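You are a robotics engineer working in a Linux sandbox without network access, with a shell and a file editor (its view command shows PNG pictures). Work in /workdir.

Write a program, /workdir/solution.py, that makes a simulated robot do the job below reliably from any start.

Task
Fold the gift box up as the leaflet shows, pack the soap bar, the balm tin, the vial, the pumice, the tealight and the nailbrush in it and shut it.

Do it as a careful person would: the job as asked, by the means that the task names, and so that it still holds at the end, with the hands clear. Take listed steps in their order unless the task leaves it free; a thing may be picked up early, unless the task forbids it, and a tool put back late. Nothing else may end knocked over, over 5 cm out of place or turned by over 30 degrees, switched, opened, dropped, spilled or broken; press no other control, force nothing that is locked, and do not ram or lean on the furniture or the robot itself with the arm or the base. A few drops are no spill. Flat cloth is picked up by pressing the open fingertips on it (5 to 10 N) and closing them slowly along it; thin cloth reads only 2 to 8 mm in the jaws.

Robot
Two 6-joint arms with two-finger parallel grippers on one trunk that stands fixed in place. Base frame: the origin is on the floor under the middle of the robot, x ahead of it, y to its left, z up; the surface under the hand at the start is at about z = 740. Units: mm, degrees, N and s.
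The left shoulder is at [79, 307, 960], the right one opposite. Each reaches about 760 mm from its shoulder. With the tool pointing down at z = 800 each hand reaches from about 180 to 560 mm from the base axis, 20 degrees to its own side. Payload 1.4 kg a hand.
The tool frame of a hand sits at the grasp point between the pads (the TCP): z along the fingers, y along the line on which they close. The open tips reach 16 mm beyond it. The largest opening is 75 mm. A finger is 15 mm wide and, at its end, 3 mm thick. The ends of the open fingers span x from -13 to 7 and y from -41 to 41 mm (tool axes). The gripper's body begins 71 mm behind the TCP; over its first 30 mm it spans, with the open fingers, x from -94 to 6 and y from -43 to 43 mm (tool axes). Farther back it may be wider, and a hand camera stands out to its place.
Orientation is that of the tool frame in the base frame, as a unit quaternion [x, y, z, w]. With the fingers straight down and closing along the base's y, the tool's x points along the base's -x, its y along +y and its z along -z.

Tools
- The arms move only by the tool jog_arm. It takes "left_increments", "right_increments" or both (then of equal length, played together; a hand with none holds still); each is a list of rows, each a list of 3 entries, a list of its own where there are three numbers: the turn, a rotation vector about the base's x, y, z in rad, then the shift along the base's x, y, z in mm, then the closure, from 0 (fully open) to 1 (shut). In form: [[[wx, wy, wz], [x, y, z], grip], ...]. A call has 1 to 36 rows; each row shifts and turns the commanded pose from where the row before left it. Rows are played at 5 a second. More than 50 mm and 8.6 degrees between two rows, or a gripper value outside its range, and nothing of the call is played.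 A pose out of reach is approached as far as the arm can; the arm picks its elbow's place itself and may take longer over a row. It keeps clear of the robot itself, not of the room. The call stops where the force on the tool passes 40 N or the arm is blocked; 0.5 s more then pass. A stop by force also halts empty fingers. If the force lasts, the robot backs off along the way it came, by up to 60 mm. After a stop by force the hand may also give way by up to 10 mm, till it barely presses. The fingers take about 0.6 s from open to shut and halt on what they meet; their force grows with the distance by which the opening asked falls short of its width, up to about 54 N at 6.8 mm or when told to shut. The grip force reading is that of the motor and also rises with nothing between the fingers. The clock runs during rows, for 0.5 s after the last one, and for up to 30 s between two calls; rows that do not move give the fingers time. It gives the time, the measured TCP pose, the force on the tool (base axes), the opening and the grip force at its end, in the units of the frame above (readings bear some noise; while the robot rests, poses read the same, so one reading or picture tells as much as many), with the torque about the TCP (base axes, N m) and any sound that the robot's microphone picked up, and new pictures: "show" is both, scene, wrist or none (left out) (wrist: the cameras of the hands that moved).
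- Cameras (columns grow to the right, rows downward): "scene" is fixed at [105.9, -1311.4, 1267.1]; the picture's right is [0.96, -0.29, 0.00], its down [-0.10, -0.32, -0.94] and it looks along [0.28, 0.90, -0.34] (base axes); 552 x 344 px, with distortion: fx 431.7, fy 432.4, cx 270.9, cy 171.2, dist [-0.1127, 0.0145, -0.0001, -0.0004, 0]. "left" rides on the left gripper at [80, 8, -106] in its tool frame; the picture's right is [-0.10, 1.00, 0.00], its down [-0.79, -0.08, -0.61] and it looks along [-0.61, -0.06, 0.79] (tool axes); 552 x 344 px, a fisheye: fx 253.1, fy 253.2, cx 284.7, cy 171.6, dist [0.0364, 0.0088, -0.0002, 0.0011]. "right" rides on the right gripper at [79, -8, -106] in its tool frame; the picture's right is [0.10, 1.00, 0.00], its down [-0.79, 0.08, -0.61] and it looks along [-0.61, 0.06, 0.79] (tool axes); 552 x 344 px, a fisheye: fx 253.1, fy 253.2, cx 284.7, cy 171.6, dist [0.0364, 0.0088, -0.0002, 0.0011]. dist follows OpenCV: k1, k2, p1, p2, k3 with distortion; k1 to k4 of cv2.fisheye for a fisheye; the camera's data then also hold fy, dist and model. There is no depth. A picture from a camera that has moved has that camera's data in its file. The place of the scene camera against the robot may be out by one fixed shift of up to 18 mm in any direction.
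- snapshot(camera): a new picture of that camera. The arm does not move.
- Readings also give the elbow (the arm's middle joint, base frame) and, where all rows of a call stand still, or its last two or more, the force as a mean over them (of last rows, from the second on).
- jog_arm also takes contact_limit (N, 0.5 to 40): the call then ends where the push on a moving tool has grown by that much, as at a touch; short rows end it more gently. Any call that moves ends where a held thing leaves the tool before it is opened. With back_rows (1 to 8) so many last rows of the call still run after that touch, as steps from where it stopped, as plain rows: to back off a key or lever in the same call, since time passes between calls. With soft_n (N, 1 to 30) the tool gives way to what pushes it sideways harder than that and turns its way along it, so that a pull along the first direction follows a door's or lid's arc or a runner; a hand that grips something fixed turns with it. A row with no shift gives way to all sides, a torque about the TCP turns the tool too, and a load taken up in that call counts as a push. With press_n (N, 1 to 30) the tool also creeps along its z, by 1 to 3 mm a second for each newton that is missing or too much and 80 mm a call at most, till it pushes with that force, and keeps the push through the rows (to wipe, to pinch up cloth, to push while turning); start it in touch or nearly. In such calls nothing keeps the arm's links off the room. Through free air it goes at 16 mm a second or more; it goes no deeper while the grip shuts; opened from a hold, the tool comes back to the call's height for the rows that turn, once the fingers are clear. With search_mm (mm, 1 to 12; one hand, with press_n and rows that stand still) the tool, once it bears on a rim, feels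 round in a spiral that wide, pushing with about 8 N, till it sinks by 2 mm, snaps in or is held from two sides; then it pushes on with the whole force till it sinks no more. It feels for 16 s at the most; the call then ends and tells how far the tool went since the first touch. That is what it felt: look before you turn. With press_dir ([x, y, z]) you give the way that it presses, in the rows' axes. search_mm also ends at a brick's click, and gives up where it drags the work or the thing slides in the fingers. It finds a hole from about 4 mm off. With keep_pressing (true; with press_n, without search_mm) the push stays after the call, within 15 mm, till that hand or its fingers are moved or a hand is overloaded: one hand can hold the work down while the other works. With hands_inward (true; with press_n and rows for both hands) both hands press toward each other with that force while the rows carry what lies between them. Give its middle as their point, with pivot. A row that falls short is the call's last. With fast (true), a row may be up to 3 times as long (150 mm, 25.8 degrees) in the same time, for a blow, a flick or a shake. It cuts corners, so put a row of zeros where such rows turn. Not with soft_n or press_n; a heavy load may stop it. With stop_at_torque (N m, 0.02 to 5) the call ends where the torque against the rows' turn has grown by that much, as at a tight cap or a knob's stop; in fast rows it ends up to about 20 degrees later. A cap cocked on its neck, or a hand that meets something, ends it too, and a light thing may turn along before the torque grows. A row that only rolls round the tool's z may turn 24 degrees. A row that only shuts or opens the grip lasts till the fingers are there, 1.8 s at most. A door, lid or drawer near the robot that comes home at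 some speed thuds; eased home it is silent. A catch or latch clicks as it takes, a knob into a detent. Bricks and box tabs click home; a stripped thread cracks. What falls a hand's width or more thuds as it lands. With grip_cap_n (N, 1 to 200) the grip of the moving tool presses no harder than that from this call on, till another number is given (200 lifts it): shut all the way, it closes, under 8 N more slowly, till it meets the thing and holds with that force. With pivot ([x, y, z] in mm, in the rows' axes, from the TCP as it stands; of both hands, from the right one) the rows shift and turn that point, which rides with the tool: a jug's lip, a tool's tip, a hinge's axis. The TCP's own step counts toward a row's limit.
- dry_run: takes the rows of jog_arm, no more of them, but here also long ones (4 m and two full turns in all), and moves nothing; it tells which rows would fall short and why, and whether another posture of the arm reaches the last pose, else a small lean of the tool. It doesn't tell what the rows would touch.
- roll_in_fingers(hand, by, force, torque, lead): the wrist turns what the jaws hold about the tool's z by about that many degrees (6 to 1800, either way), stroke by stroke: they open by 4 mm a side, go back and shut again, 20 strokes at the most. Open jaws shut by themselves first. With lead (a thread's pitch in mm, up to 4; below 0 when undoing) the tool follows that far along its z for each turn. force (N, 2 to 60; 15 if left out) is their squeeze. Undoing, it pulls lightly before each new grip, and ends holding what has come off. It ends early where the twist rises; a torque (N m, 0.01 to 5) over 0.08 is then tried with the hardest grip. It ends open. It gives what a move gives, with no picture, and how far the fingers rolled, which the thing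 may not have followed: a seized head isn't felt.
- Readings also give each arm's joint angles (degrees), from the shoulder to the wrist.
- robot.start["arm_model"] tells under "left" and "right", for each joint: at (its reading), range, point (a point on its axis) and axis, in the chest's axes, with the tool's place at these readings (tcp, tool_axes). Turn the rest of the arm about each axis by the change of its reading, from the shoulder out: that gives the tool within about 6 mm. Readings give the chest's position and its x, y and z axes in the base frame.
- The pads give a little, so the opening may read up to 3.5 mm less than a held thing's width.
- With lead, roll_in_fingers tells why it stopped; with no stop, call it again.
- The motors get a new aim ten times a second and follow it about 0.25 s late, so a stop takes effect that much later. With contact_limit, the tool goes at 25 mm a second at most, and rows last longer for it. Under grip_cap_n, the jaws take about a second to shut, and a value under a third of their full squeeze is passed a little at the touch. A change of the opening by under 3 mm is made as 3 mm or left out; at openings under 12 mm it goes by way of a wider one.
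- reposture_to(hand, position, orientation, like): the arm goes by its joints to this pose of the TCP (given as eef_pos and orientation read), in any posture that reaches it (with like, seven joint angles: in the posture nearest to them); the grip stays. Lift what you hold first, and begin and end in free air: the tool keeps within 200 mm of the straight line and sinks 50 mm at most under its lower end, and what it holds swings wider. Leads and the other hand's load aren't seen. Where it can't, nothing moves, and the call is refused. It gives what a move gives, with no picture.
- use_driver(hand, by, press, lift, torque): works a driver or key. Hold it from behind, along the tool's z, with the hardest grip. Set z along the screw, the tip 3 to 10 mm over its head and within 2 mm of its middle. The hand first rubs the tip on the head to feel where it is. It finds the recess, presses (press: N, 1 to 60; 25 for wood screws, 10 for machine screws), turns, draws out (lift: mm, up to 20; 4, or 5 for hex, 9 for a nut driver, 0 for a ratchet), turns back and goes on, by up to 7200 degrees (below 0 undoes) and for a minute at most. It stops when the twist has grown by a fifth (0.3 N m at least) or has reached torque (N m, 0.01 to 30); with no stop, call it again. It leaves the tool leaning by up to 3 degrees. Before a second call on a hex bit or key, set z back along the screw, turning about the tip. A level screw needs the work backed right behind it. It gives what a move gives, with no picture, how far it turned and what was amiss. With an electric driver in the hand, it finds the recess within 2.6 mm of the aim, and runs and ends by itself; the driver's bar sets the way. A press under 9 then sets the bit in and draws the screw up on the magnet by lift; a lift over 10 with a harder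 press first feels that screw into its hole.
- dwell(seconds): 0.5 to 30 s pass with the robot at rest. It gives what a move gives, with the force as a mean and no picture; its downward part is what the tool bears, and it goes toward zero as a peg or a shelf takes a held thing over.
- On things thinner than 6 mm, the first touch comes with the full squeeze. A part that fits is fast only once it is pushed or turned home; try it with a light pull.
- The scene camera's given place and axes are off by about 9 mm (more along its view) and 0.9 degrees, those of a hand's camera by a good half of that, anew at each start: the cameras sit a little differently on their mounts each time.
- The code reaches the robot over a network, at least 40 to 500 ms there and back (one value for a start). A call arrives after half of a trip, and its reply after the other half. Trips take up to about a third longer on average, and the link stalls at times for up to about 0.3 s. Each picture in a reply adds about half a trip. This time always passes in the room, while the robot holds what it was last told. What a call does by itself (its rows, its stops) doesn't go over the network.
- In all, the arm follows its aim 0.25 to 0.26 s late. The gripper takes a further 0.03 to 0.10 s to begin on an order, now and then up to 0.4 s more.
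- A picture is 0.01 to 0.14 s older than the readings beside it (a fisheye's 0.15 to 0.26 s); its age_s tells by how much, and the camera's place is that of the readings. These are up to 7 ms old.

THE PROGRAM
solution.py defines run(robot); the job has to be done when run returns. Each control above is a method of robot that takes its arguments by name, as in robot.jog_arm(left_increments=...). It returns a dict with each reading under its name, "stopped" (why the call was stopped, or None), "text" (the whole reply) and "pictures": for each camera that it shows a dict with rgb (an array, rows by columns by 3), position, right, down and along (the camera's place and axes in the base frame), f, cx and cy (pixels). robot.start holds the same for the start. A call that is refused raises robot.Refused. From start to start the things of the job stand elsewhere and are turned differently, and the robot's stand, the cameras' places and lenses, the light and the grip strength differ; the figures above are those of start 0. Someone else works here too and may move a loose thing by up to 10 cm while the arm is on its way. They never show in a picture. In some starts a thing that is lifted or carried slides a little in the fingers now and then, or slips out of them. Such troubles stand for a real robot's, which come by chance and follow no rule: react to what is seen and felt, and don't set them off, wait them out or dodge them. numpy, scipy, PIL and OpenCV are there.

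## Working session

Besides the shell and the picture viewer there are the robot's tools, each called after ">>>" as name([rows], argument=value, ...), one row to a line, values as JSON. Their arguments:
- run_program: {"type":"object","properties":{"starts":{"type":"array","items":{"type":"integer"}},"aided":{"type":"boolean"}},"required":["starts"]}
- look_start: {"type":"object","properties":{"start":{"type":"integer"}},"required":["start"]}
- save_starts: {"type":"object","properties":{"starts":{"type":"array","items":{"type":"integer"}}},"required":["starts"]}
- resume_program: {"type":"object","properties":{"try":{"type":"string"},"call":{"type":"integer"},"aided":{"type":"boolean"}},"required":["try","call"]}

Start 0 reads:
time: 0.0
left_eef_pos: [298.2, 400.0, 950.7]
left_orientation: [-0.001, 1.0, 0.004, -0.004]
left_contact_force: [-0.1, 0.8, -0.2]
left_wrist_torque: [0.04, 0.01, 0.01]
left_grip_width: 75.0
left_finger_force: 0.0
left_joint angles: [-19.2, 6.6, 0.0, 104.4, 69.3, 90.6, -19.1]
left_elbow: [108.0, 315.9, 1222.0]
right_eef_pos: [324.8, -226.5, 1015.9]
right_orientation: [0.001, 1.0, -0.002, 0.002]
right_contact_force: [-0.6, -0.8, -0.8]
right_wrist_torque: [-0.01, 0.01, -0.01]
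right_grip_width: 75.0
right_finger_force: 0.2
right_joint angles: [13.6, 10.4, 0.0, 85.0, 84.5, 90.3, 13.6]
right_elbow: [124.9, -284.1, 1220.0]
chest position: [0.0, -0.1, 960.1]
chest axes: [[1.0, -0.0004, 0.0], [0.0004, 1.0, 0.0], [0.0, 0.0, 1.0]]
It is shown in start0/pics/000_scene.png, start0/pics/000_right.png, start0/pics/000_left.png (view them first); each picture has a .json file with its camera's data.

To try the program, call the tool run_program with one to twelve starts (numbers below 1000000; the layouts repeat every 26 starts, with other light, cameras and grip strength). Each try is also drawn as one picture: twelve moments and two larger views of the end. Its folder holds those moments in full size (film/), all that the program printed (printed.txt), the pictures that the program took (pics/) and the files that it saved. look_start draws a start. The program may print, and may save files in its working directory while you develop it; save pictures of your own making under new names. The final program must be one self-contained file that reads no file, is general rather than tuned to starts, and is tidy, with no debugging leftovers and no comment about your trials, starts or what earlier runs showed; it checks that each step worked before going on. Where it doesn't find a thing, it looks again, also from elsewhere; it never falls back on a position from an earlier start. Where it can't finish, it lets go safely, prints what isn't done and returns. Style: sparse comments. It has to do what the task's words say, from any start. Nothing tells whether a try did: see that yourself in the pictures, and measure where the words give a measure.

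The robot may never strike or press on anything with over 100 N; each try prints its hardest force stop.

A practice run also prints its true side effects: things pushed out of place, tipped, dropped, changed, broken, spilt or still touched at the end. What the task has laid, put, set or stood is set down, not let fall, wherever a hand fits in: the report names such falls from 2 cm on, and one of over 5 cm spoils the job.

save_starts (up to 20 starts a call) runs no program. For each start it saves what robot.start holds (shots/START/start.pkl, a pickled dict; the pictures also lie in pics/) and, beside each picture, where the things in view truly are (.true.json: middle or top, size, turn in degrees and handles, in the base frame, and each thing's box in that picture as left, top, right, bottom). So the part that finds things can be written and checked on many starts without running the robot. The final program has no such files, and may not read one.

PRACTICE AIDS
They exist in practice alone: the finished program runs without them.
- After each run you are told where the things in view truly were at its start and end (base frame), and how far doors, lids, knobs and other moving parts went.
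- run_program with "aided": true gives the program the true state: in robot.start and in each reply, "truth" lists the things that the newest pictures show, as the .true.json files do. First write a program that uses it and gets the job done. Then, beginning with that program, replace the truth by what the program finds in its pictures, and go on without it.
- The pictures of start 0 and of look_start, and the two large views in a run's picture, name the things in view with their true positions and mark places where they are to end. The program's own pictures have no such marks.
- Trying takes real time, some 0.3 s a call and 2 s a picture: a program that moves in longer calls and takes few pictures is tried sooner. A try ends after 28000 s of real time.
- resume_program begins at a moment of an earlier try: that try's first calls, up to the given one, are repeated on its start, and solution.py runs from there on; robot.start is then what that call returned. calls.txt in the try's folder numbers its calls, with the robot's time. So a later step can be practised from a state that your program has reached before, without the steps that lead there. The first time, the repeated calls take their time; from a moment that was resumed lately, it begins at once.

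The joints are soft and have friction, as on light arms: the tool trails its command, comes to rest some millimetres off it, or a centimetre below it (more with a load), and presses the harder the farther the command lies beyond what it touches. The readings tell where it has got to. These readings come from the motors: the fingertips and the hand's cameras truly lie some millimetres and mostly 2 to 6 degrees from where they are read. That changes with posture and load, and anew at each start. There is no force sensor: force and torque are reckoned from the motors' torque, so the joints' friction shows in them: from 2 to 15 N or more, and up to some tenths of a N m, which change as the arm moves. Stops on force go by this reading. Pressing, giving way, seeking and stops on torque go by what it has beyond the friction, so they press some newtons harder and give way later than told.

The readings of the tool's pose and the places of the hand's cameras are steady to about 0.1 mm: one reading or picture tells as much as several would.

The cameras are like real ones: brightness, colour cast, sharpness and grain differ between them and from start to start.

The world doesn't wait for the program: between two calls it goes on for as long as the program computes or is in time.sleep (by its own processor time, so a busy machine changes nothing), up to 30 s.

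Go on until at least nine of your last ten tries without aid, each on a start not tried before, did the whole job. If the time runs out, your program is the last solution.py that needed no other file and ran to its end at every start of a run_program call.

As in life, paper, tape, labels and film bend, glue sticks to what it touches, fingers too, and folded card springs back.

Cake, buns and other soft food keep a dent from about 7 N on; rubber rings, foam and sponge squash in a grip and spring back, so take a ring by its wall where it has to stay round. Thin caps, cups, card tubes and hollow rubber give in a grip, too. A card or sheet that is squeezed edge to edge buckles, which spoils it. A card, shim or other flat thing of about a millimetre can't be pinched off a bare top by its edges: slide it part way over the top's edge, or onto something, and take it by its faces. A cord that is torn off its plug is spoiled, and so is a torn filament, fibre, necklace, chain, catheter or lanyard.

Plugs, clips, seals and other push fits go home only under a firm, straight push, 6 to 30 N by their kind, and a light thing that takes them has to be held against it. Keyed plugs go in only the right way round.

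```bash
cd /workdir; ls -laR . | head -60; cat start0/pics/*.json; nproc; free -g; python3 -V
```

```text
.:
total 16
drwxr-xr-x  4 agent agent 4096 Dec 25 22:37 .
drwxr-xr-x 22 root  root  4096 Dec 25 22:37 ..
drwxr-xr-x  2 agent agent 4096 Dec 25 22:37 pics
drwxr-xr-x  3 agent agent 4096 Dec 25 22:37 start0

./pics:
total 8
drwxr-xr-x 2 agent agent 4096 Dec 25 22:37 .
drwxr-xr-x 4 agent agent 4096 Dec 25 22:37 ..

./start0:
total 12
drwxr-xr-x 3 agent agent 4096 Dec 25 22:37 .
drwxr-xr-x 4 agent agent 4096 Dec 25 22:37 ..
drwxr-xr-x 2 agent agent 4096 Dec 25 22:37 pics

./start0/pics:
total 816
drwxr-xr-x 2 agent agent   4096 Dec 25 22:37 .
drwxr-xr-x 3 agent agent   4096 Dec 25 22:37 ..
-rw-r--r-- 1 agent agent    273 Jan  1  1970 000_left.json
-rw-r--r-- 1 agent agent 264921 Jan  1  1970 000_left.png
-rw-r--r-- 1 agent agent    272 Jan  1  1970 000_right.json
-rw-r--r-- 1 agent agent 284594 Jan  1  1970 000_right.png
-rw-r--r-- 1 agent agent    277 Jan  1  1970 000_scene.json
-rw-r--r-- 1 agent agent 260539 Jan  1  1970 000_scene.png
{"position": [219.5, 408.4, 1057.5], "right": [0.0965, 0.9953, 0.0074], "down": [0.7927, -0.0813, 0.6041], "along": [0.6019, -0.0524, -0.7968], "f": 253.1, "cx": 284.7, "cy": 171.6, "fy": 253.2, "dist": [0.0364, 0.0088, -0.0002, 0.0011], "model": "fisheye", "age_s": 0.253}{"position": [244.1, -233.5, 1123.0], "right": [-0.0958, 0.9954, -0.0046], "down": [0.7861, 0.0785, 0.6132], "along": [0.6108, 0.0552, -0.79], "f": 253.1, "cx": 284.7, "cy": 171.6, "fy": 253.2, "dist": [0.0364, 0.0088, -0.0002, 0.0011], "model": "fisheye", "age_s": 0.219}{"position": [105.9, -1311.4, 1267.1], "right": [0.956, -0.2932, 0.0], "down": [-0.0992, -0.3234, -0.9411], "along": [0.2759, 0.8997, -0.3382], "f": 431.7, "cx": 270.9, "cy": 171.2, "fy": 432.4, "dist":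 [-0.1127, 0.0145, -0.0001, -0.0004, 0], "model": "radial", "age_s": 0.047}2
               total        used        free      shared  buff/cache   available
Mem:               3           0           3           0           0           3
Swap:              0           0           0
Python 3.13.15
```

View /workdir/start0/pics/000_scene.png

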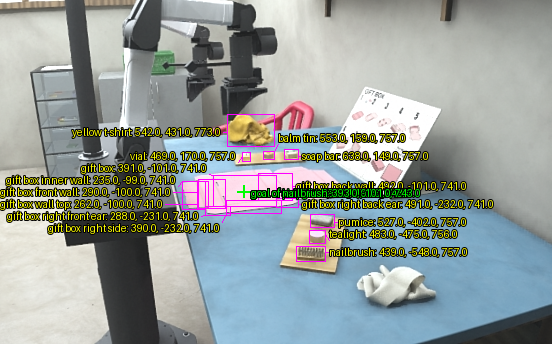

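View /workdir/start0/pics/000_right.png

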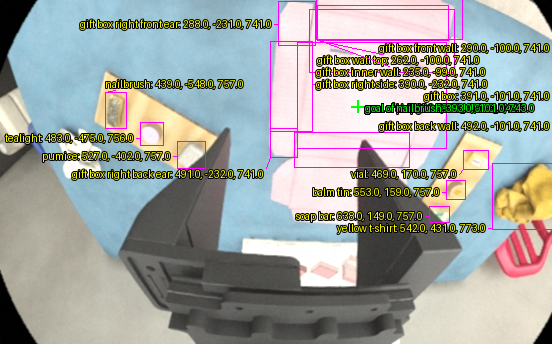

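View /workdir/start0/pics/000_left.png

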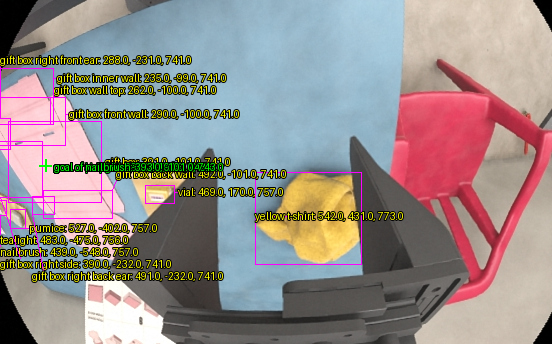

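>>> save_starts(starts=[0,1,2,3,4,5,6,7,8,9,10,11,12])

```text
shots/0: start.pkl, pics/000_scene.true.json, pics/000_right.true.json, pics/000_left.true.json
shots/1: start.pkl, pics/000_scene.true.json, pics/000_right.true.json, pics/000_left.true.json
shots/2: start.pkl, pics/000_scene.true.json, pics/000_right.true.json, pics/000_left.true.json
shots/3: start.pkl, pics/000_scene.true.json, pics/000_right.true.json, pics/000_left.true.json
shots/4: start.pkl, pics/000_scene.true.json, pics/000_right.true.json, pics/000_left.true.json
shots/5: start.pkl, pics/000_scene.true.json, pics/000_right.true.json, pics/000_left.true.json
shots/6: start.pkl, pics/000_scene.true.json, pics/000_right.true.json, pics/000_left.true.json
shots/7: start.pkl, pics/000_scene.true.json, pics/000_right.true.json, pics/000_left.true.json
shots/8: start.pkl, pics/000_scene.true.json, pics/000_right.true.json, pics/000_left.true.json
shots/9: start.pkl, pics/000_scene.true.json, pics/000_right.true.json, pics/000_left.true.json
shots/10: start.pkl, pics/000_scene.true.json, pics/000_right.true.json, pics/000_left.true.json
shots/11: start.pkl, pics/000_scene.true.json, pics/000_right.true.json, pics/000_left.true.json
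shots/12: start.pkl, pics/000_scene.true.json, pics/000_right.true.json, pics/000_left.true.json
```

>>> save_starts(starts=[13,14,15,16,17,18,19,20,21,22,23,24,25])

```text
shots/13: start.pkl, pics/000_scene.true.json, pics/000_right.true.json, pics/000_left.true.json
shots/14: start.pkl, pics/000_scene.true.json, pics/000_right.true.json, pics/000_left.true.json
shots/15: start.pkl, pics/000_scene.true.json, pics/000_right.true.json, pics/000_left.true.json
shots/16: start.pkl, pics/000_scene.true.json, pics/000_right.true.json, pics/000_left.true.json
shots/17: start.pkl, pics/000_scene.true.json, pics/000_right.true.json, pics/000_left.true.json
shots/18: start.pkl, pics/000_scene.true.json, pics/000_right.true.json, pics/000_left.true.json
shots/19: start.pkl, pics/000_scene.true.json, pics/000_right.true.json, pics/000_left.true.json
shots/20: start.pkl, pics/000_scene.true.json, pics/000_right.true.json, pics/000_left.true.json
shots/21: start.pkl, pics/000_scene.true.json, pics/000_right.true.json, pics/000_left.true.json
shots/22: start.pkl, pics/000_scene.true.json, pics/000_right.true.json, pics/000_left.true.json
shots/23: start.pkl, pics/000_scene.true.json, pics/000_right.true.json, pics/000_left.true.json
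shots/24: start.pkl, pics/000_scene.true.json, pics/000_right.true.json, pics/000_left.true.json
shots/25: start.pkl, pics/000_scene.true.json, pics/000_right.true.json, pics/000_left.true.json
```

```bash
cd /workdir; ls -R shots/0; cat shots/0/pics/000_scene.true.json; echo; python3 -c "
import pickle
s=pickle.load(open('shots/0/start.pkl','rb'))
for k,v in s.items():
    if k=='pictures':
        for c,p in v.items(): print(c,{a:(b if a!='rgb' else b.shape) for a,b in p.items()})
    else: print(k,':',v)
"
```

```text
shots/0:
pics
start.pkl

shots/0/pics:
000_left.json
000_left.png
000_left.true.json
000_right.json
000_right.png
000_right.true.json
000_scene.json
000_scene.png
000_scene.true.json
{"time_s": 0.0, "things": [{"name": "gift box", "centre": [391.0, -101.0, 741.0], "size": [213.0, 153.0, 3.0], "yaw": -90.0, "tilt": 0, "foot_top_z": [740.0, 743.0], "box": [213, 175, 276, 206]}, {"name": "soap bar", "centre": [638.0, 149.0, 757.0], "size": [55.0, 36.0, 19.0], "yaw": 87.0, "tilt": 0, "foot_top_z": [748.0, 767.0], "box": [284, 149, 298, 159]}, {"name": "gift box inside", "top": [393.0, -101.0, 743.0], "size": [186.0, 116.0], "yaw": -90.0}, {"name": "balm tin", "centre": [553.0, 159.0, 757.0], "size": [41.0, 41.0, 18.0], "yaw": 73.0, "tilt": 0, "foot_top_z": [748.0, 766.0], "box": [263, 151, 274, 159]}, {"name": "vial", "centre": [469.0, 170.0, 757.0], "size": [61.0, 30.0, 18.0], "yaw": 80.0, "tilt": 0, "foot_top_z": [748.0, 766.0], "box": [242, 152, 250, 161]}, {"name": "pumice", "centre": [527.0, -402.0, 757.0], "size": [56.0, 36.0, 19.0], "yaw": -39.0, "tilt": 0, "foot_top_z": [748.0, 767.0], "box": [310, 214, 334, 227]}, {"name": "tealight", "centre": [483.0, -475.0, 756.0], "size": [38.0, 38.0, 16.0], "yaw": -31.0, "tilt": 0, "foot_top_z": [748.0, 764.0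], "box": [309, 230, 325, 243]}, {"name": "nailbrush", "centre": [439.0, -548.0, 757.0], "size": [62.0, 28.0, 19.0], "yaw": -25.0, "tilt": 0, "foot_top_z": [748.0, 767.0], "box": [296, 246, 325, 261]}, {"name": "gift box right front ear", "centre": [288.0, -231.0, 741.0], "handles": [[265.0, -226.0, 741.0]], "moves": "turns", "axis": [0.01, 1.0, 0.0], "pivot": [317.0, -232.0, 741.0], "now": -0.0, "shut_open": [90.0, 0.0], "box": [205, 206, 230, 215]}, {"name": "gift box right side", "centre": [390.0, -232.0, 741.0], "moves": "turns", "axis": [-1.0, 0.01, 0.0], "pivot": [390.0, -207.0, 741.0], "now": 0.0, "shut_open": [90.0, 0.0], "box": [226, 200, 281, 213]}, {"name": "yellow t-shirt", "centre": [542.0, 431.0, 773.0], "corners": [[548.0, 318.0, 749.0], [649.0, 398.0, 742.0], [566.0, 531.0, 748.0], [454.0, 445.0, 787.0]], "top_z": 854.0, "own_corners": [[557.0, 475.0, 741.0], [561.0, 420.0, 741.0], [561.0, 332.0, 741.0], [491.0, 476.0, 741.0]], "lies_open": 0.19, "neck": [540.0, 401.0, 797.0], "box": [227, 114, 274, 146]}, {"name": "gift box front wall", "centre": [290.0, -100.0, 741.0], "moves": "turns", "axis": [0.01, 1.0, 0.0], "pivot": [315.0, -100.0, 741.0], "now": -0.0, "shut_open": [90.0, 0.0], "box": [198, 179, 225, 208]}, {"name": "gift box wall top", "centre": [262.0, -100.0, 741.0], "moves": "turns", "axis": [0.01, 1.0, 0.0], "pivot": [266.0, -100.0, 741.0], "now": -0.0, "shut_open": [90.0, 0.0], "box": [197, 181, 208, 208]}, {"name": "gift box inner wall", "centre": [235.0, -99.0, 741.0], "handles": [[218.0, -99.0, 741.0]], "moves": "turns", "axis": [0.01, 1.0, 0.0], "pivot": [259.0, -100.0, 741.0], "now": -0.0, "shut_open": [90.0, 0.0], "box": [182, 181, 205, 209]}, {"name": "gift box right back ear", "centre": [491.0, -232.0, 741.0], "handles": [[512.0, -228.0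, 741.0]], "moves": "turns", "axis": [-0.01, -1.0, 0.0], "pivot": [463.0, -233.0, 741.0], "now": 0.0, "shut_open": [90.0, 0.0], "box": [276, 198, 298, 207]}, {"name": "gift box back wall", "centre": [492.0, -101.0, 741.0], "moves": "turns", "axis": [-0.01, -1.0, 0.0], "pivot": [468.0, -101.0, 741.0], "now": -0.0, "shut_open": [90.0, 0.0], "box": [258, 173, 292, 200]}]}
stopped : None
text : time: 0.0
left_eef_pos: [298.2, 400.0, 950.7]
left_orientation: [-0.001, 1.0, 0.004, -0.004]
left_contact_force: [-0.1, 0.8, -0.2]
left_wrist_torque: [0.04, 0.01, 0.01]
left_grip_width: 75.0
left_finger_force: 0.0
left_joint angles: [-19.2, 6.6, 0.0, 104.4, 69.3, 90.6, -19.1]
left_elbow: [108.0, 315.9, 1222.0]
right_eef_pos: [324.8, -226.5, 1015.9]
right_orientation: [0.001, 1.0, -0.002, 0.002]
right_contact_force: [-0.6, -0.8, -0.8]
right_wrist_torque: [-0.01, 0.01, -0.01]
right_grip_width: 75.0
right_finger_force: 0.2
right_joint angles: [13.6, 10.4, 0.0, 85.0, 84.5, 90.3, 13.6]
right_elbow: [124.9, -284.1, 1220.0]
chest position: [0.0, -0.1, 960.1]
chest axes: [[1.0, -0.0004, 0.0], [0.0004, 1.0, 0.0], [0.0, 0.0, 1.0]]
time : 0.0
left_eef_pos : [298.2, 400.0, 950.7]
left_orientation : [-0.001, 1.0, 0.004, -0.004]
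left_contact_force : [-0.1, 0.8, -0.2]
left_wrist_torque : [0.04, 0.01, 0.01]
left_grip_width : 75.0
left_finger_force : 0.0
left_joint angles : [-19.2, 6.6, 0.0, 104.4, 69.3, 90.6, -19.1]
left_elbow : [108.0, 315.9, 1222.0]
right_eef_pos : [324.8, -226.5, 1015.9]
right_orientation : [0.001, 1.0, -0.002, 0.002]
right_contact_force : [-0.6, -0.8, -0.8]
right_wrist_torque : [-0.01, 0.01, -0.01]
right_grip_width : 75.0
right_finger_force : 0.2
right_joint angles : [13.6, 10.4, 0.0, 85.0, 84.5, 90.3, 13.6]
right_elbow : [124.9, -284.1, 1220.0]
chest position : [0.0, -0.1, 960.1]
chest axes : [[1.0, -0.0004, 0.0], [0.0004, 1.0, 0.0], [0.0, 0.0, 1.0]]
scene {'position': array([  105.9, -1311.4,  1267.1]), 'right': array([ 0.956 , -0.2932,  0.    ]), 'down': array([-0.0992, -0.3234, -0.9411]), 'along': array([ 0.2759,  0.8997, -0.3382]), 'f': 431.7, 'cx': 270.9, 'cy': 171.2, 'fy': 432.4, 'dist': array([-1.127e-01,  1.450e-02, -1.000e-04, -4.000e-04,  0.000e+00]), 'model': 'radial', 'age_s': 0.047, 'rgb': (344, 552, 3)}
right {'position': array([ 244.1, -233.5, 1123. ]), 'right': array([-0.0958,  0.9954, -0.0046]), 'down': array([0.7861, 0.0785, 0.6132]), 'along': array([ 0.6108,  0.0552, -0.79  ]), 'f': 253.1, 'cx': 284.7, 'cy': 171.6, 'fy': 253.2, 'dist': array([ 0.0364,  0.0088, -0.0002,  0.0011]), 'model': 'fisheye', 'age_s': 0.219, 'rgb': (344, 552, 3)}
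left {'position': array([ 219.5,  408.4, 1057.5]), 'right': array([0.0965, 0.9953, 0.0074]), 'down': array([ 0.7927, -0.0813,  0.6041]), 'along': array([ 0.6019, -0.0524, -0.7968]), 'f': 253.1, 'cx': 284.7, 'cy': 171.6, 'fy': 253.2, 'dist': array([ 0.0364,  0.0088, -0.0002,  0.0011]), 'model': 'fisheye', 'age_s': 0.253, 'rgb': (344, 552, 3)}
arm_model : {'left': {'at': [-19.21, 6.58, 0.0, 104.41, 69.27, 90.62, -19.1], 'range': [[-148.0, 173.0], [-88.0, 118.0], [0.0, 0.0], [2.0, 175.0], [-88.0, 88.0], [2.0, 178.0], [-118.0, 118.0]], 'point': [[60.0, 300.0, -40.9], [78.9, 306.6, 0.0], [78.9, 306.6, 0.0], [107.5, 316.5, 262.3], [343.8, 398.9, 230.5], [380.7, 411.8, 156.3], [343.2, 399.1, 121.2]], 'axis': [[0.0, 0.0, -1.0], [-0.329, 0.9443, 0.0], [0.0, 0.0, 0.0], [-0.329, 0.9443, 0.0], [-0.329, 0.9443, 0.0], [0.9443, 0.329, -0.0046], [0.0079, -0.0087, 0.9999]], 'slides': [False, False, False, False, False, False, False], 'tcp': [298.1, 400.1, -9.4], 'tool_axes': [[-1.0, -0.0019, 0.0079], [-0.0018, 1.0, 0.0087], [-0.0079, 0.0087, -0.9999]]}, 'right': {'at': [13.57, 10.36, 0.0, 84.98, 84.54, 90.27, 13.63], 'range': [[-148.0, 173.0], [-88.0, 118.0], [0.0, 0.0], [2.0, 175.0], [-88.0, 88.0], [2.0, 178.0], [-118.0, 118.0]], 'point': [[60.0, -300.0, -40.9], [79.4, -295.3, 0.0], [79.4, -295.3, 0.0], [125.6, -284.1, 259.7], [368.2, -225.6, 296.6], [406.7, -216.3, 222.7], [368.4, -225.7, 187.3]], 'axis': [[0.0, 0.0, 1.0], [-0.2346, 0.9721, 0.0], [0.0, 0.0, 0.0], [-0.2346, 0.9721, 0.0], [-0.2346, 0.9721, 0.0], [-0.9721, -0.2346, -0.002], [0.003, -0.0042, -1.0]], 'slides': [False, False, False, False, False, False, False], 'tcp': [324.8, -226.2, 56.2], 'tool_axes': [[-1.0, 0.0011, -0.003], [0.0011, 1.0, -0.0042], [0.003, -0.0042, -1.0]]}}
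```

```bash
cd /workdir; mkdir -p dev tmp; python3 -c "
import cv2, numpy as np
for c in ['scene','right','left']:
    im=cv2.imread(f'shots/0/pics/000_{c}.png')
    cv2.imwrite(f'tmp/s0_{c}.png',cv2.resize(im,None,fx=3,fy=3,interpolation=cv2.INTER_CUBIC))
ims=[cv2.imread(f'shots/{i}/pics/000_scene.png') for i in range(26)]
for k in range(3):
    g=ims[k*9:k*9+9]
    while len(g)<9: g.append(np.zeros_like(ims[0]))
    cv2.imwrite(f'tmp/scenes{k}.png',np.vstack([np.hstack(g[i*3:i*3+3]) for i in range(3)]))
"
python3 - <<'E'
import json,pickle
for i in range(26):
    T={}
    for c in ['scene','left','right']:
        for t in json.load(open(f'/workdir/shots/{i}/pics/000_{c}.true.json'))['things']:
            T[t['name']]=t
    s=pickle.load(open(f'/workdir/shots/{i}/start.pkl','rb'))
    print(i,'L',s['left_eef_pos'],'R',s['right_eef_pos'],'cam',s['scene']['position'])
    for n,t in T.items():
        if 'size' in t and 'centre' in t: print('    ',n,t['centre'],t['size'],t['yaw'])
    print('    other',[n for n,t in T.items() if 'size' not in t])
    if i>=4: break
E
```

```text
Traceback (most recent call last):
  File "<stdin>", line 8, in <module>
KeyError: 'scene'
```

View /workdir/tmp/s0_scene.png

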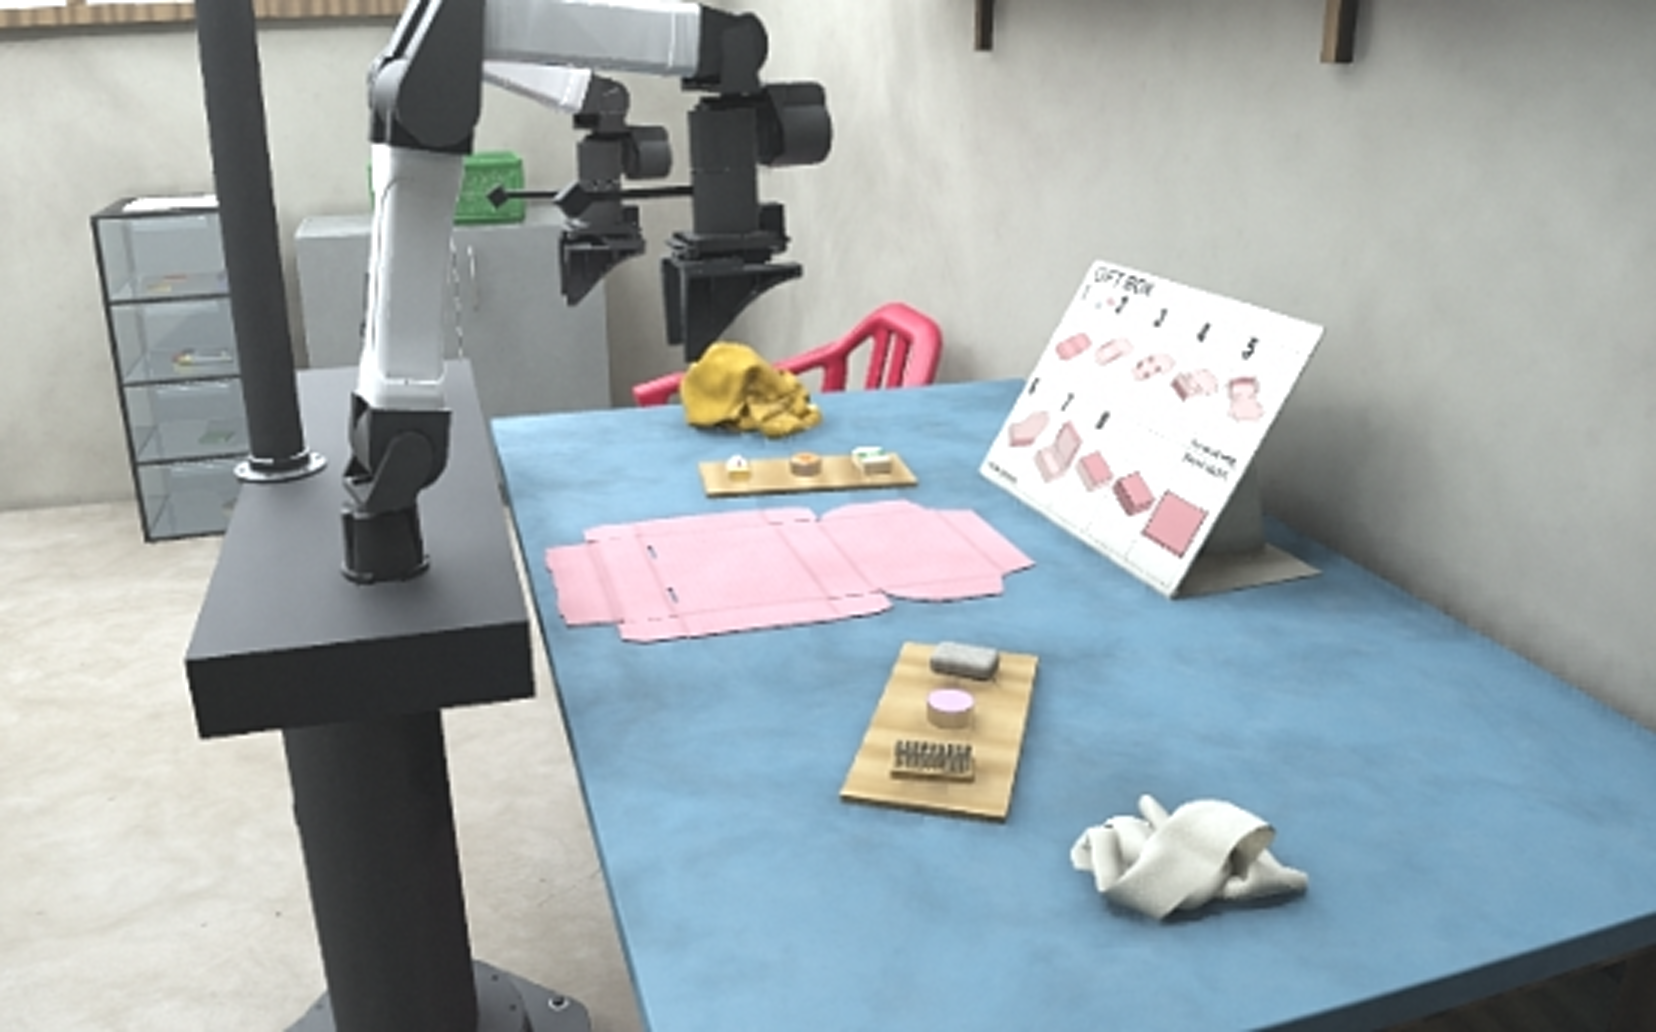

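View /workdir/tmp/s0_right.png

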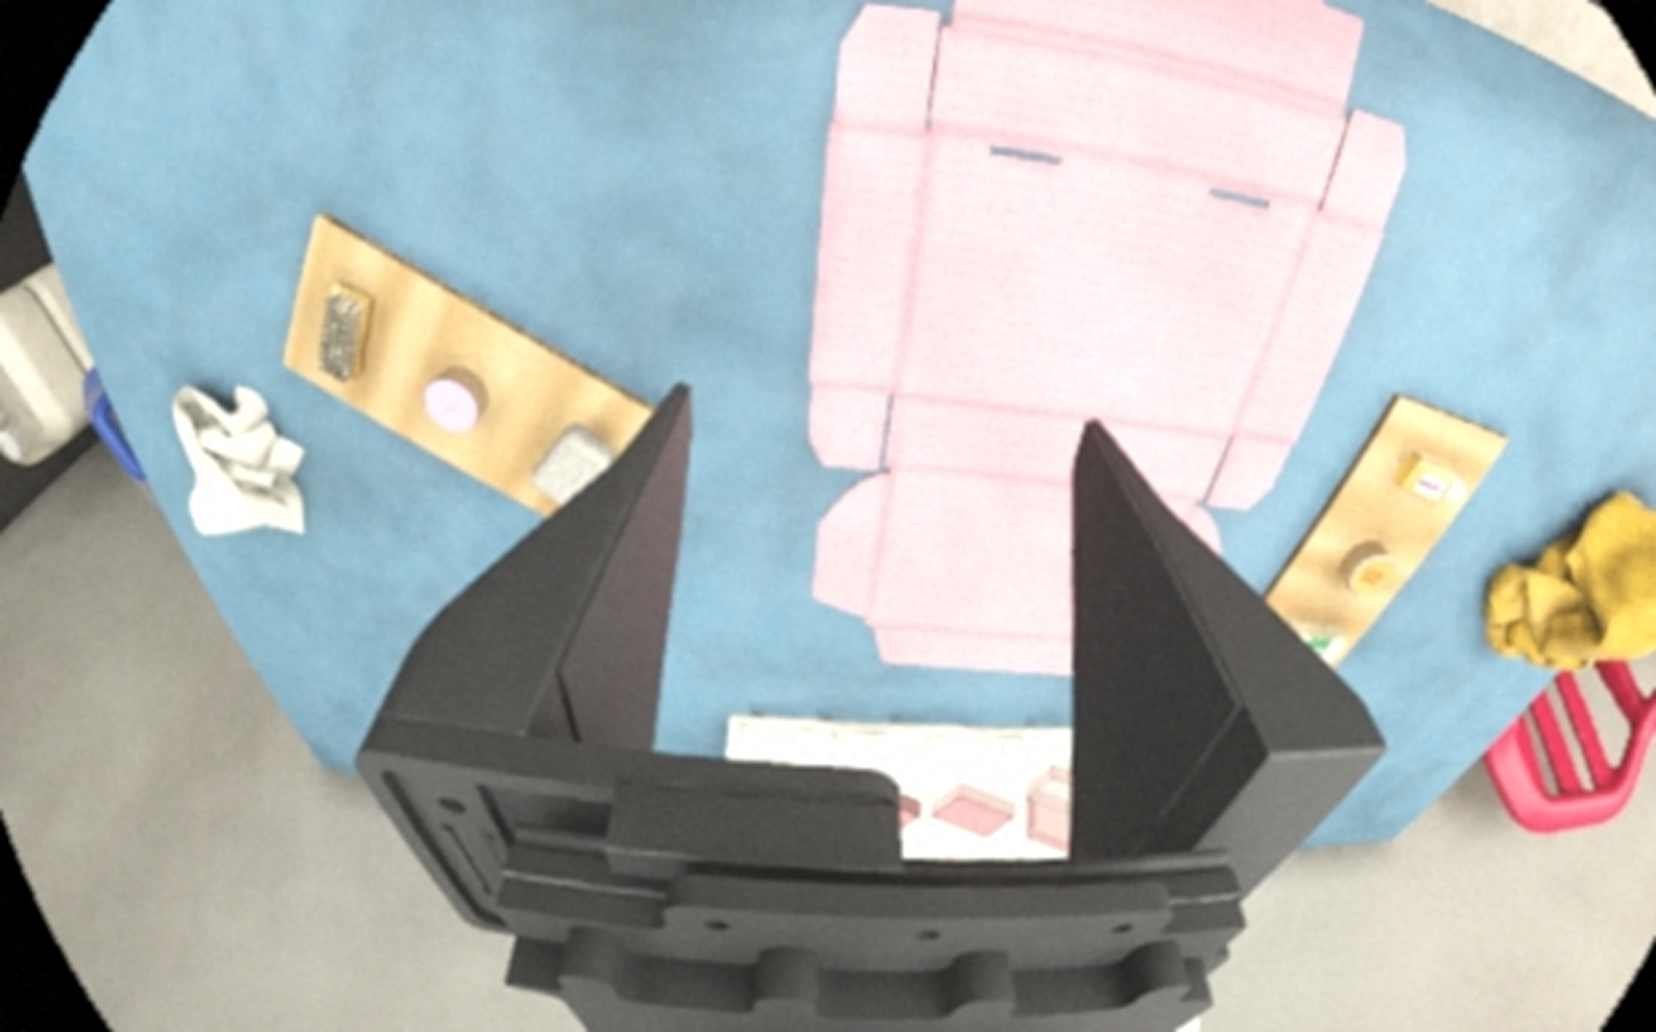

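View /workdir/tmp/scenes0.png

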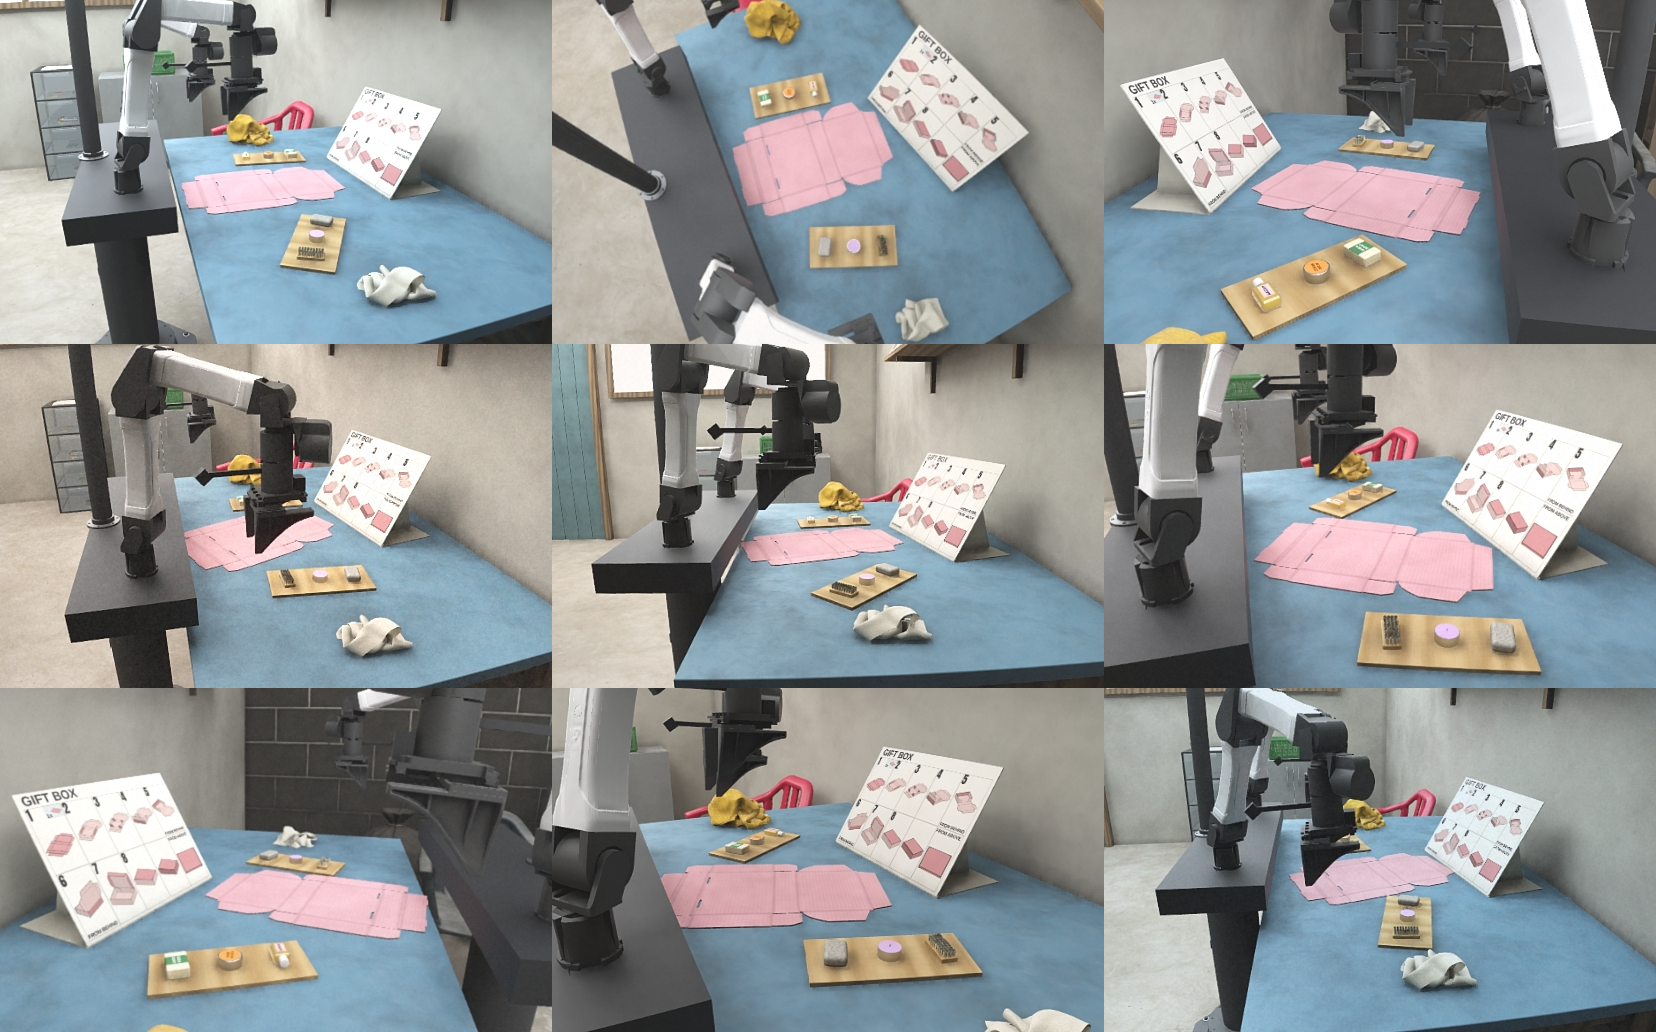

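```bash
cd /workdir; python3 - <<'E'
import json,pickle
import numpy as np
for i in range(26):
    T={}
    for c in ['scene','left','right']:
        for t in json.load(open(f'/workdir/shots/{i}/pics/000_{c}.true.json'))['things']:
            T[t['name']]=t
    s=pickle.load(open(f'/workdir/shots/{i}/start.pkl','rb'))
    print(i,'L',s['left_eef_pos'],'R',s['right_eef_pos'],'cam',s['pictures']['scene']['position'],'chest',s['chest position'], s['chest axes'][0])
    print('    ',' | '.join(f"{n[:4]} {[int(v) for v in t['centre']]} {int(t['yaw'])}" for n,t in T.items() if 'size' in t and 'centre' in t))
    if i<3:
        print('    ',[(n,t['size']) for n,t in T.items() if 'size' in t])
        print('    other',[n for n,t in T.items() if 'size' not in t])
    else: print('    ', T['gift box']['size'], [t['size'] for n,t in T.items() if n in('soap bar','vial')])
E
```

```text
0 L [298.2, 400.0, 950.7] R [324.8, -226.5, 1015.9] cam [  105.9 -1311.4  1267.1] chest [0.0, -0.1, 960.1] [1.0, -0.0004, 0.0]
     gift [391, -101, 741] -90 | soap [638, 149, 757] 87 | balm [553, 159, 757] 73 | vial [469, 170, 757] 80 | pumi [527, -402, 757] -39 | teal [483, -475, 756] -31 | nail [439, -548, 757] -25
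     [('gift box', [213.0, 153.0, 3.0]), ('soap bar', [55.0, 36.0, 19.0]), ('gift box inside', [186.0, 116.0]), ('balm tin', [41.0, 41.0, 18.0]), ('vial', [61.0, 30.0, 18.0]), ('pumice', [56.0, 36.0, 19.0]), ('tealight', [38.0, 38.0, 16.0]), ('nailbrush', [62.0, 28.0, 19.0])]
    other ['gift box right front ear', 'gift box right side', 'yellow t-shirt', 'gift box front wall', 'gift box wall top', 'gift box inner wall', 'gift box right back ear', 'gift box back wall']
1 L [291.1, 416.0, 950.8] R [271.8, -579.3, 953.5] cam [ 288.6 -413.6 1784.7] chest [0.1, 0.2, 960.0] [1.0, -0.0004, 0.0]
     gift [362, -56, 741] -97 | soap [357, 182, 757] -96 | balm [440, 167, 757] -110 | vial [524, 151, 757] -103 | pumi [339, -346, 757] 59 | teal [418, -379, 756] 67 | nail [496, -413, 757] 73 | brus [418, -379, 744] 67 | soap [440, 167, 744] -100
     [('gift box', [213.0, 153.0, 3.0]), ('soap bar', [55.0, 36.0, 19.0]), ('gift box inside', [186.0, 116.0]), ('balm tin', [41.0, 41.0, 18.0]), ('vial', [61.0, 30.0, 18.0]), ('pumice', [56.0, 36.0, 19.0]), ('tealight', [38.0, 38.0, 16.0]), ('nailbrush', [62.0, 28.0, 19.0]), ('brush board', [120.0, 260.0, 8.0]), ('soap board', [120.0, 260.0, 8.0])]
    other ['yellow t-shirt', 'muslin', 'gift box left front ear', 'gift box left side']
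2 L [323.6, 90.9, 952.2] R [298.8, -559.5, 953.1] cam [ 237.5  762.9 1126.5] chest [-0.1, 0.1, 960.1] [1.0, -0.0004, 0.0]
     gift [376, -50, 741] -102 | soap [376, 200, 757] -36 | balm [430, 266, 757] -50 | vial [485, 331, 757] -43 | pumi [357, -364, 757] 76 | teal [442, -373, 756] 84 | nail [526, -381, 757] 90 | soap [430, 266, 744] -40
     [('gift box', [213.0, 153.0, 3.0]), ('soap bar', [55.0, 36.0, 19.0]), ('gift box inside', [186.0, 116.0]), ('balm tin', [41.0, 41.0, 18.0]), ('vial', [61.0, 30.0, 18.0]), ('pumice', [56.0, 36.0, 19.0]), ('tealight', [38.0, 38.0, 16.0]), ('nailbrush', [62.0, 28.0, 19.0]), ('soap board', [120.0, 260.0, 8.0])]
    other ['gift box left front ear', 'gift box left side', 'gift box front wall', 'gift box wall top', 'gift box inner wall', 'gift box left back ear', 'muslin']
3 L [248.2, 482.5, 975.9] R [276.4, -445.2, 978.4] cam [  118.4 -1144.1  1319.5] chest [0.0, 0.0, 960.0] [1.0, -0.0004, 0.0]
     gift [342, 39, 741] -69 | soap [406, 335, 757] -89 | balm [491, 331, 757] -103 | vial [575, 326, 757] -96 | pumi [570, -266, 757] -106 | teal [486, -255, 756] -98 | nail [402, -243, 757] -92 | brus [486, -255, 744] -98 | soap [491, 331, 744] -93
     [213.0, 153.0, 3.0] [[55.0, 36.0, 19.0], [61.0, 30.0, 18.0]]
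4 L [306.4, 136.1, 976.5] R [275.8, -447.0, 987.5] cam [  363.1 -1235.   1140.7] chest [0.2, 0.1, 960.1] [1.0, -0.0004, 0.0]
     gift [337, 56, 741] -73 | soap [533, 353, 757] 101 | balm [448, 341, 757] 87 | vial [364, 331, 757] 94 | pumi [552, -221, 757] -53 | teal [492, -281, 756] -45 | nail [432, -341, 757] -39
     [213.0, 153.0, 3.0] [[55.0, 36.0, 19.0], [61.0, 30.0, 18.0]]
5 L [351.4, 489.6, 952.9] R [301.6, -144.5, 978.0] cam [ 170.7 -819.7 1166.3] chest [-0.0, 0.1, 959.8] [1.0, -0.0004, 0.0]
     gift [379, -36, 741] -122 | soap [542, 309, 757] 130 | balm [473, 259, 757] 116 | vial [404, 210, 757] 123 | pumi [522, -411, 757] -121 | teal [443, -377, 756] -113 | nail [365, -344, 757] -107
     [213.0, 153.0, 3.0] [[55.0, 36.0, 19.0], [61.0, 30.0, 18.0]]
6 L [255.1, 475.1, 1003.0] R [337.2, -513.5, 952.9] cam [ 366.9  920.2 1122.6] chest [0.1, -0.0, 960.1] [1.0, -0.0004, 0.0]
     gift [379, 0, 741] -100 | soap [633, 361, 757] 118 | balm [555, 327, 757] 104 | vial [478, 293, 757] 111 | pumi [605, -276, 757] -112 | teal [523, -254, 756] -104 | nail [441, -233, 757] -98 | brus [523, -254, 744] -104 | soap [555, 327, 744] 114
     [213.0, 153.0, 3.0] [[55.0, 36.0, 19.0], [61.0, 30.0, 18.0]]
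7 L [311.9, 120.5, 953.0] R [261.7, -83.5, 1019.4] cam [  78.6 -769.  1126.7] chest [-0.0, 0.0, 960.1] [1.0, -0.0004, 0.0]
     gift [330, 44, 741] -113 | soap [400, 270, 757] -53 | balm [471, 317, 757] -67 | vial [542, 364, 757] -60 | pumi [387, -276, 757] 61 | teal [466, -307, 756] 69 | nail [545, -338, 757] 75
     [213.0, 153.0, 3.0] [[55.0, 36.0, 19.0], [61.0, 30.0, 18.0]]
8 L [268.6, 47.5, 953.1] R [266.8, -583.7, 953.9] cam [  268.1 -1338.8  1250.3] chest [-0.2, 0.1, 960.0] [1.0, -0.0004, 0.0]
     gift [401, -133, 741] -74 | soap [419, 145, 757] 16 | balm [402, 228, 757] 2 | vial [385, 311, 757] 9 | pumi [520, -343, 757] -23 | teal [499, -425, 756] -15 | nail [477, -507, 757] -9 | soap [402, 228, 744] 12
     [213.0, 153.0, 3.0] [[55.0, 36.0, 19.0], [61.0, 30.0, 18.0]]
9 L [269.8, 21.1, 952.9] R [224.2, -608.0, 953.4] cam [ -113.6 -1670.8  1332.8] chest [-0.0, 0.0, 959.9] [1.0, -0.0004, 0.0]
     gift [317, -169, 741] -99 | soap [358, 175, 757] -107 | balm [437, 144, 757] -121 | vial [515, 113, 757] -114 | pumi [521, -443, 757] -82 | teal [439, -466, 756] -74 | nail [358, -489, 757] -68 | soap [437, 144, 744] -111
     [213.0, 153.0, 3.0] [[55.0, 36.0, 19.0], [61.0, 30.0, 18.0]]
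10 L [271.7, 36.3, 953.1] R [323.5, -227.2, 952.6] cam [ 258.1 -952.3 1198.7] chest [-0.2, 0.0, 959.8] [1.0, -0.0004, 0.0]
     gift [361, -64, 741] -92 | soap [365, 174, 757] -88 | balm [450, 171, 757] -102 | vial [534, 168, 757] -95 | pumi [341, -456, 757] 98 | teal [423, -433, 756] 106 | nail [504, -410, 757] 112
     [213.0, 153.0, 3.0] [[55.0, 36.0, 19.0], [61.0, 30.0, 18.0]]
11 L [269.2, 42.6, 977.2] R [275.8, -582.3, 953.9] cam [  82.6  584.3 1103.6] chest [-0.1, 0.0, 960.0] [1.0, 0.0, 0.0]
     gift [430, -66, 741] -105 | soap [539, 185, 757] 95 | balm [454, 184, 757] 81 | vial [370, 183, 757] 88 | pumi [585, -356, 757] -56 | teal [522, -413, 756] -48 | nail [459, -470, 757] -42 | soap [454, 184, 744] 91
     [213.0, 153.0, 3.0] [[55.0, 36.0, 19.0], [61.0, 30.0, 18.0]]
12 L [268.5, 53.1, 952.8] R [356.9, -167.3, 956.0] cam [ 405.9  811.1 1120.8] chest [-0.2, 0.1, 960.0] [1.0, -0.0004, 0.0]
     gift [364, -45, 741] -79 | soap [463, 321, 757] 134 | balm [399, 266, 757] 120 | vial [334, 211, 757] 127 | pumi [417, -379, 757] 95 | teal [500, -360, 756] 103 | nail [583, -342, 757] 109
     [213.0, 153.0, 3.0] [[55.0, 36.0, 19.0], [61.0, 30.0, 18.0]]
13 L [320.1, 538.0, 953.7] R [269.6, -457.6, 986.0] cam [ 402.9 -921.4 1079.6] chest [0.0, -0.1, 960.0] [1.0, -0.0004, 0.0]
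     gift [460, 27, 741] -61 | soap [678, 344, 757] 100 | balm [593, 335, 757] 86 | vial [509, 326, 757] 93 | pumi [652, -252, 757] -62 | teal [583, -301, 756] -54 | nail [513, -350, 757] -48 | soap [593, 335, 744] 96 | brus [583, -301, 744] -54
     [213.0, 153.0, 3.0] [[55.0, 36.0, 19.0], [61.0, 30.0, 18.0]]
14 L [324.2, 527.9, 952.9] R [330.9, -526.8, 952.6] cam [-393.8  862.5 1410.8] chest [-0.1, -0.0, 959.9] [1.0, -0.0004, 0.0]
     gift [428, -20, 741] -85 | soap [555, 395, 757] 161 | balm [522, 316, 757] 147 | vial [489, 238, 757] 154 | pumi [377, -316, 757] 107 | teal [454, -280, 756] 115 | nail [531, -245, 757] 121 | brus [454, -280, 744] 115 | soap [522, 316, 744] 157
     [213.0, 153.0, 3.0] [[55.0, 36.0, 19.0], [61.0, 30.0, 18.0]]
15 L [276.7, 444.5, 951.4] R [331.1, -214.9, 993.4] cam [ 151.  -848.9 1105. ] chest [0.1, 0.0, 960.0] [1.0, -0.0004, 0.0]
     gift [404, -22, 741] -87 | soap [496, 360, 757] -175 | balm [499, 275, 757] 171 | vial [500, 191, 757] 178 | pumi [468, -439, 757] -140 | teal [405, -381, 756] -132 | nail [342, -324, 757] -126 | brus [405, -381, 744] -132
     [213.0, 153.0, 3.0] [[55.0, 36.0, 19.0], [61.0, 30.0, 18.0]]
16 L [274.0, 450.0, 951.3] R [312.3, -547.9, 952.3] cam [ 260.5 -126.6 1838.8] chest [-0.2, -0.0, 959.9] [1.0, -0.0004, 0.0]
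     gift [340, -57, 741] -94 | soap [382, 328, 757] -130 | balm [443, 269, 757] -144 | vial [503, 210, 757] -137 | pumi [396, -337, 757] 94 | teal [479, -319, 756] 102 | nail [562, -301, 757] 108 | soap [443, 269, 744] -134 | brus [479, -319, 744] 102
     [213.0, 153.0, 3.0] [[55.0, 36.0, 19.0], [61.0, 30.0, 18.0]]
17 L [370.5, 204.4, 974.2] R [315.5, -95.5, 953.1] cam [  74.4  816.4 1170.5] chest [0.2, 0.1, 960.0] [1.0, -0.0004, 0.0]
     gift [390, 77, 741] -86 | soap [558, 395, 757] 125 | balm [485, 352, 757] 111 | vial [412, 309, 757] 118 | pumi [367, -320, 757] 123 | teal [431, -264, 756] 131 | nail [495, -208, 757] 137
     [213.0, 153.0, 3.0] [[55.0, 36.0, 19.0], [61.0, 30.0, 18.0]]
18 L [273.9, 21.4, 953.3] R [259.5, -591.2, 953.3] cam [  99.4 -968.2 1063. ] chest [-0.1, 0.0, 960.0] [1.0, -0.0004, 0.0]
     gift [337, -144, 741] -87 | soap [479, 187, 757] 80 | balm [396, 207, 757] 66 | vial [314, 228, 757] 73 | pumi [416, -440, 757] 112 | teal [489, -398, 756] 120 | nail [563, -355, 757] 126 | soap [396, 207, 744] 76
     [213.0, 153.0, 3.0] [[55.0, 36.0, 19.0], [61.0, 30.0, 18.0]]
19 L [308.5, 126.2, 953.0] R [333.2, -518.5, 953.9] cam [ 471.8  878.3 1166.7] chest [0.1, -0.1, 959.9] [1.0, -0.0004, 0.0]
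     gift [340, 47, 741] -87 | soap [338, 305, 757] -76 | balm [421, 320, 757] -90 | vial [504, 335, 757] -83 | pumi [472, -416, 757] 176 | teal [465, -332, 756] -176 | nail [459, -247, 757] -170
     [213.0, 153.0, 3.0] [[55.0, 36.0, 19.0], [61.0, 30.0, 18.0]]
20 L [326.5, 78.6, 952.8] R [259.1, -592.6, 954.0] cam [ 135.2  652.2 1043.7] chest [0.1, 0.1, 960.1] [1.0, 0.0, 0.0]
     gift [378, -129, 741] -89 | soap [537, 215, 757] 107 | balm [455, 196, 757] 93 | vial [372, 178, 757] 100 | pumi [441, -367, 757] 37 | teal [502, -427, 756] 45 | nail [563, -487, 757] 51 | soap [455, 196, 744] 103
     [213.0, 153.0, 3.0] [[55.0, 36.0, 19.0], [61.0, 30.0, 18.0]]
21 L [264.5, 465.6, 951.8] R [316.6, -105.6, 980.5] cam [  85.3 -707.7 1095.2] chest [-0.0, 0.1, 959.8] [1.0, 0.0, 0.0]
     gift [390, -24, 741] -75 | soap [634, 343, 757] 116 | balm [555, 311, 757] 102 | vial [476, 280, 757] 109 | pumi [626, -280, 757] -86 | teal [543, -297, 756] -78 | nail [460, -315, 757] -72
     [213.0, 153.0, 3.0] [[55.0, 36.0, 19.0], [61.0, 30.0, 18.0]]
22 L [276.8, 440.0, 1010.7] R [298.8, -152.0, 994.3] cam [  93.7 -775.6 1245.6] chest [0.1, 0.1, 960.1] [1.0, -0.0004, 0.0]
     gift [389, -46, 741] -74 | soap [477, 306, 757] -115 | balm [551, 265, 757] -129 | vial [625, 223, 757] -122 | pumi [521, -424, 757] -136 | teal [453, -371, 756] -128 | nail [386, -319, 757] -122
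     [213.0, 153.0, 3.0] [[55.0, 36.0, 19.0], [61.0, 30.0, 18.0]]
23 L [294.8, 161.2, 988.4] R [351.5, -495.9, 952.6] cam [ -51.2  690.8 1247.6] chest [0.0, 0.1, 960.0] [1.0, -0.0004, 0.0]
     gift [365, 58, 741] -104 | soap [469, 296, 757] 41 | balm [418, 364, 757] 27 | vial [368, 432, 757] 34 | pumi [476, -190, 757] -11 | teal [472, -275, 756] -3 | nail [467, -360, 757] 3 | brus [472, -275, 744] -3
     [213.0, 153.0, 3.0] [[55.0, 36.0, 19.0], [61.0, 30.0, 18.0]]
24 L [304.4, 385.4, 949.5] R [234.7, -602.6, 953.5] cam [ -169.3 -1233.5  1215.4] chest [-0.1, 0.0, 960.0] [1.0, -0.0004, 0.0]
     gift [333, -167, 741] -103 | soap [578, 199, 757] 114 | balm [498, 171, 757] 100 | vial [418, 143, 757] 107 | pumi [518, -537, 757] -144 | teal [459, -476, 756] -136 | nail [400, -415, 757] -130 | brus [459, -476, 744] -136 | soap [498, 171, 744] 110
     [213.0, 153.0, 3.0] [[55.0, 36.0, 19.0], [61.0, 30.0, 18.0]]
25 L [311.6, 123.7, 952.7] R [313.0, -113.7, 953.0] cam [ 411.1 -820.2 1128.9] chest [0.0, 0.1, 960.1] [1.0, -0.0004, 0.0]
     gift [362, -16, 741] -73 | soap [454, 324, 757] -111 | balm [531, 288, 757] -125 | vial [608, 253, 757] -118 | pumi [590, -299, 757] -101 | teal [505, -295, 756] -93 | nail [420, -291, 757] -87
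     [213.0, 153.0, 3.0] [[55.0, 36.0, 19.0], [61.0, 30.0, 18.0]]
```

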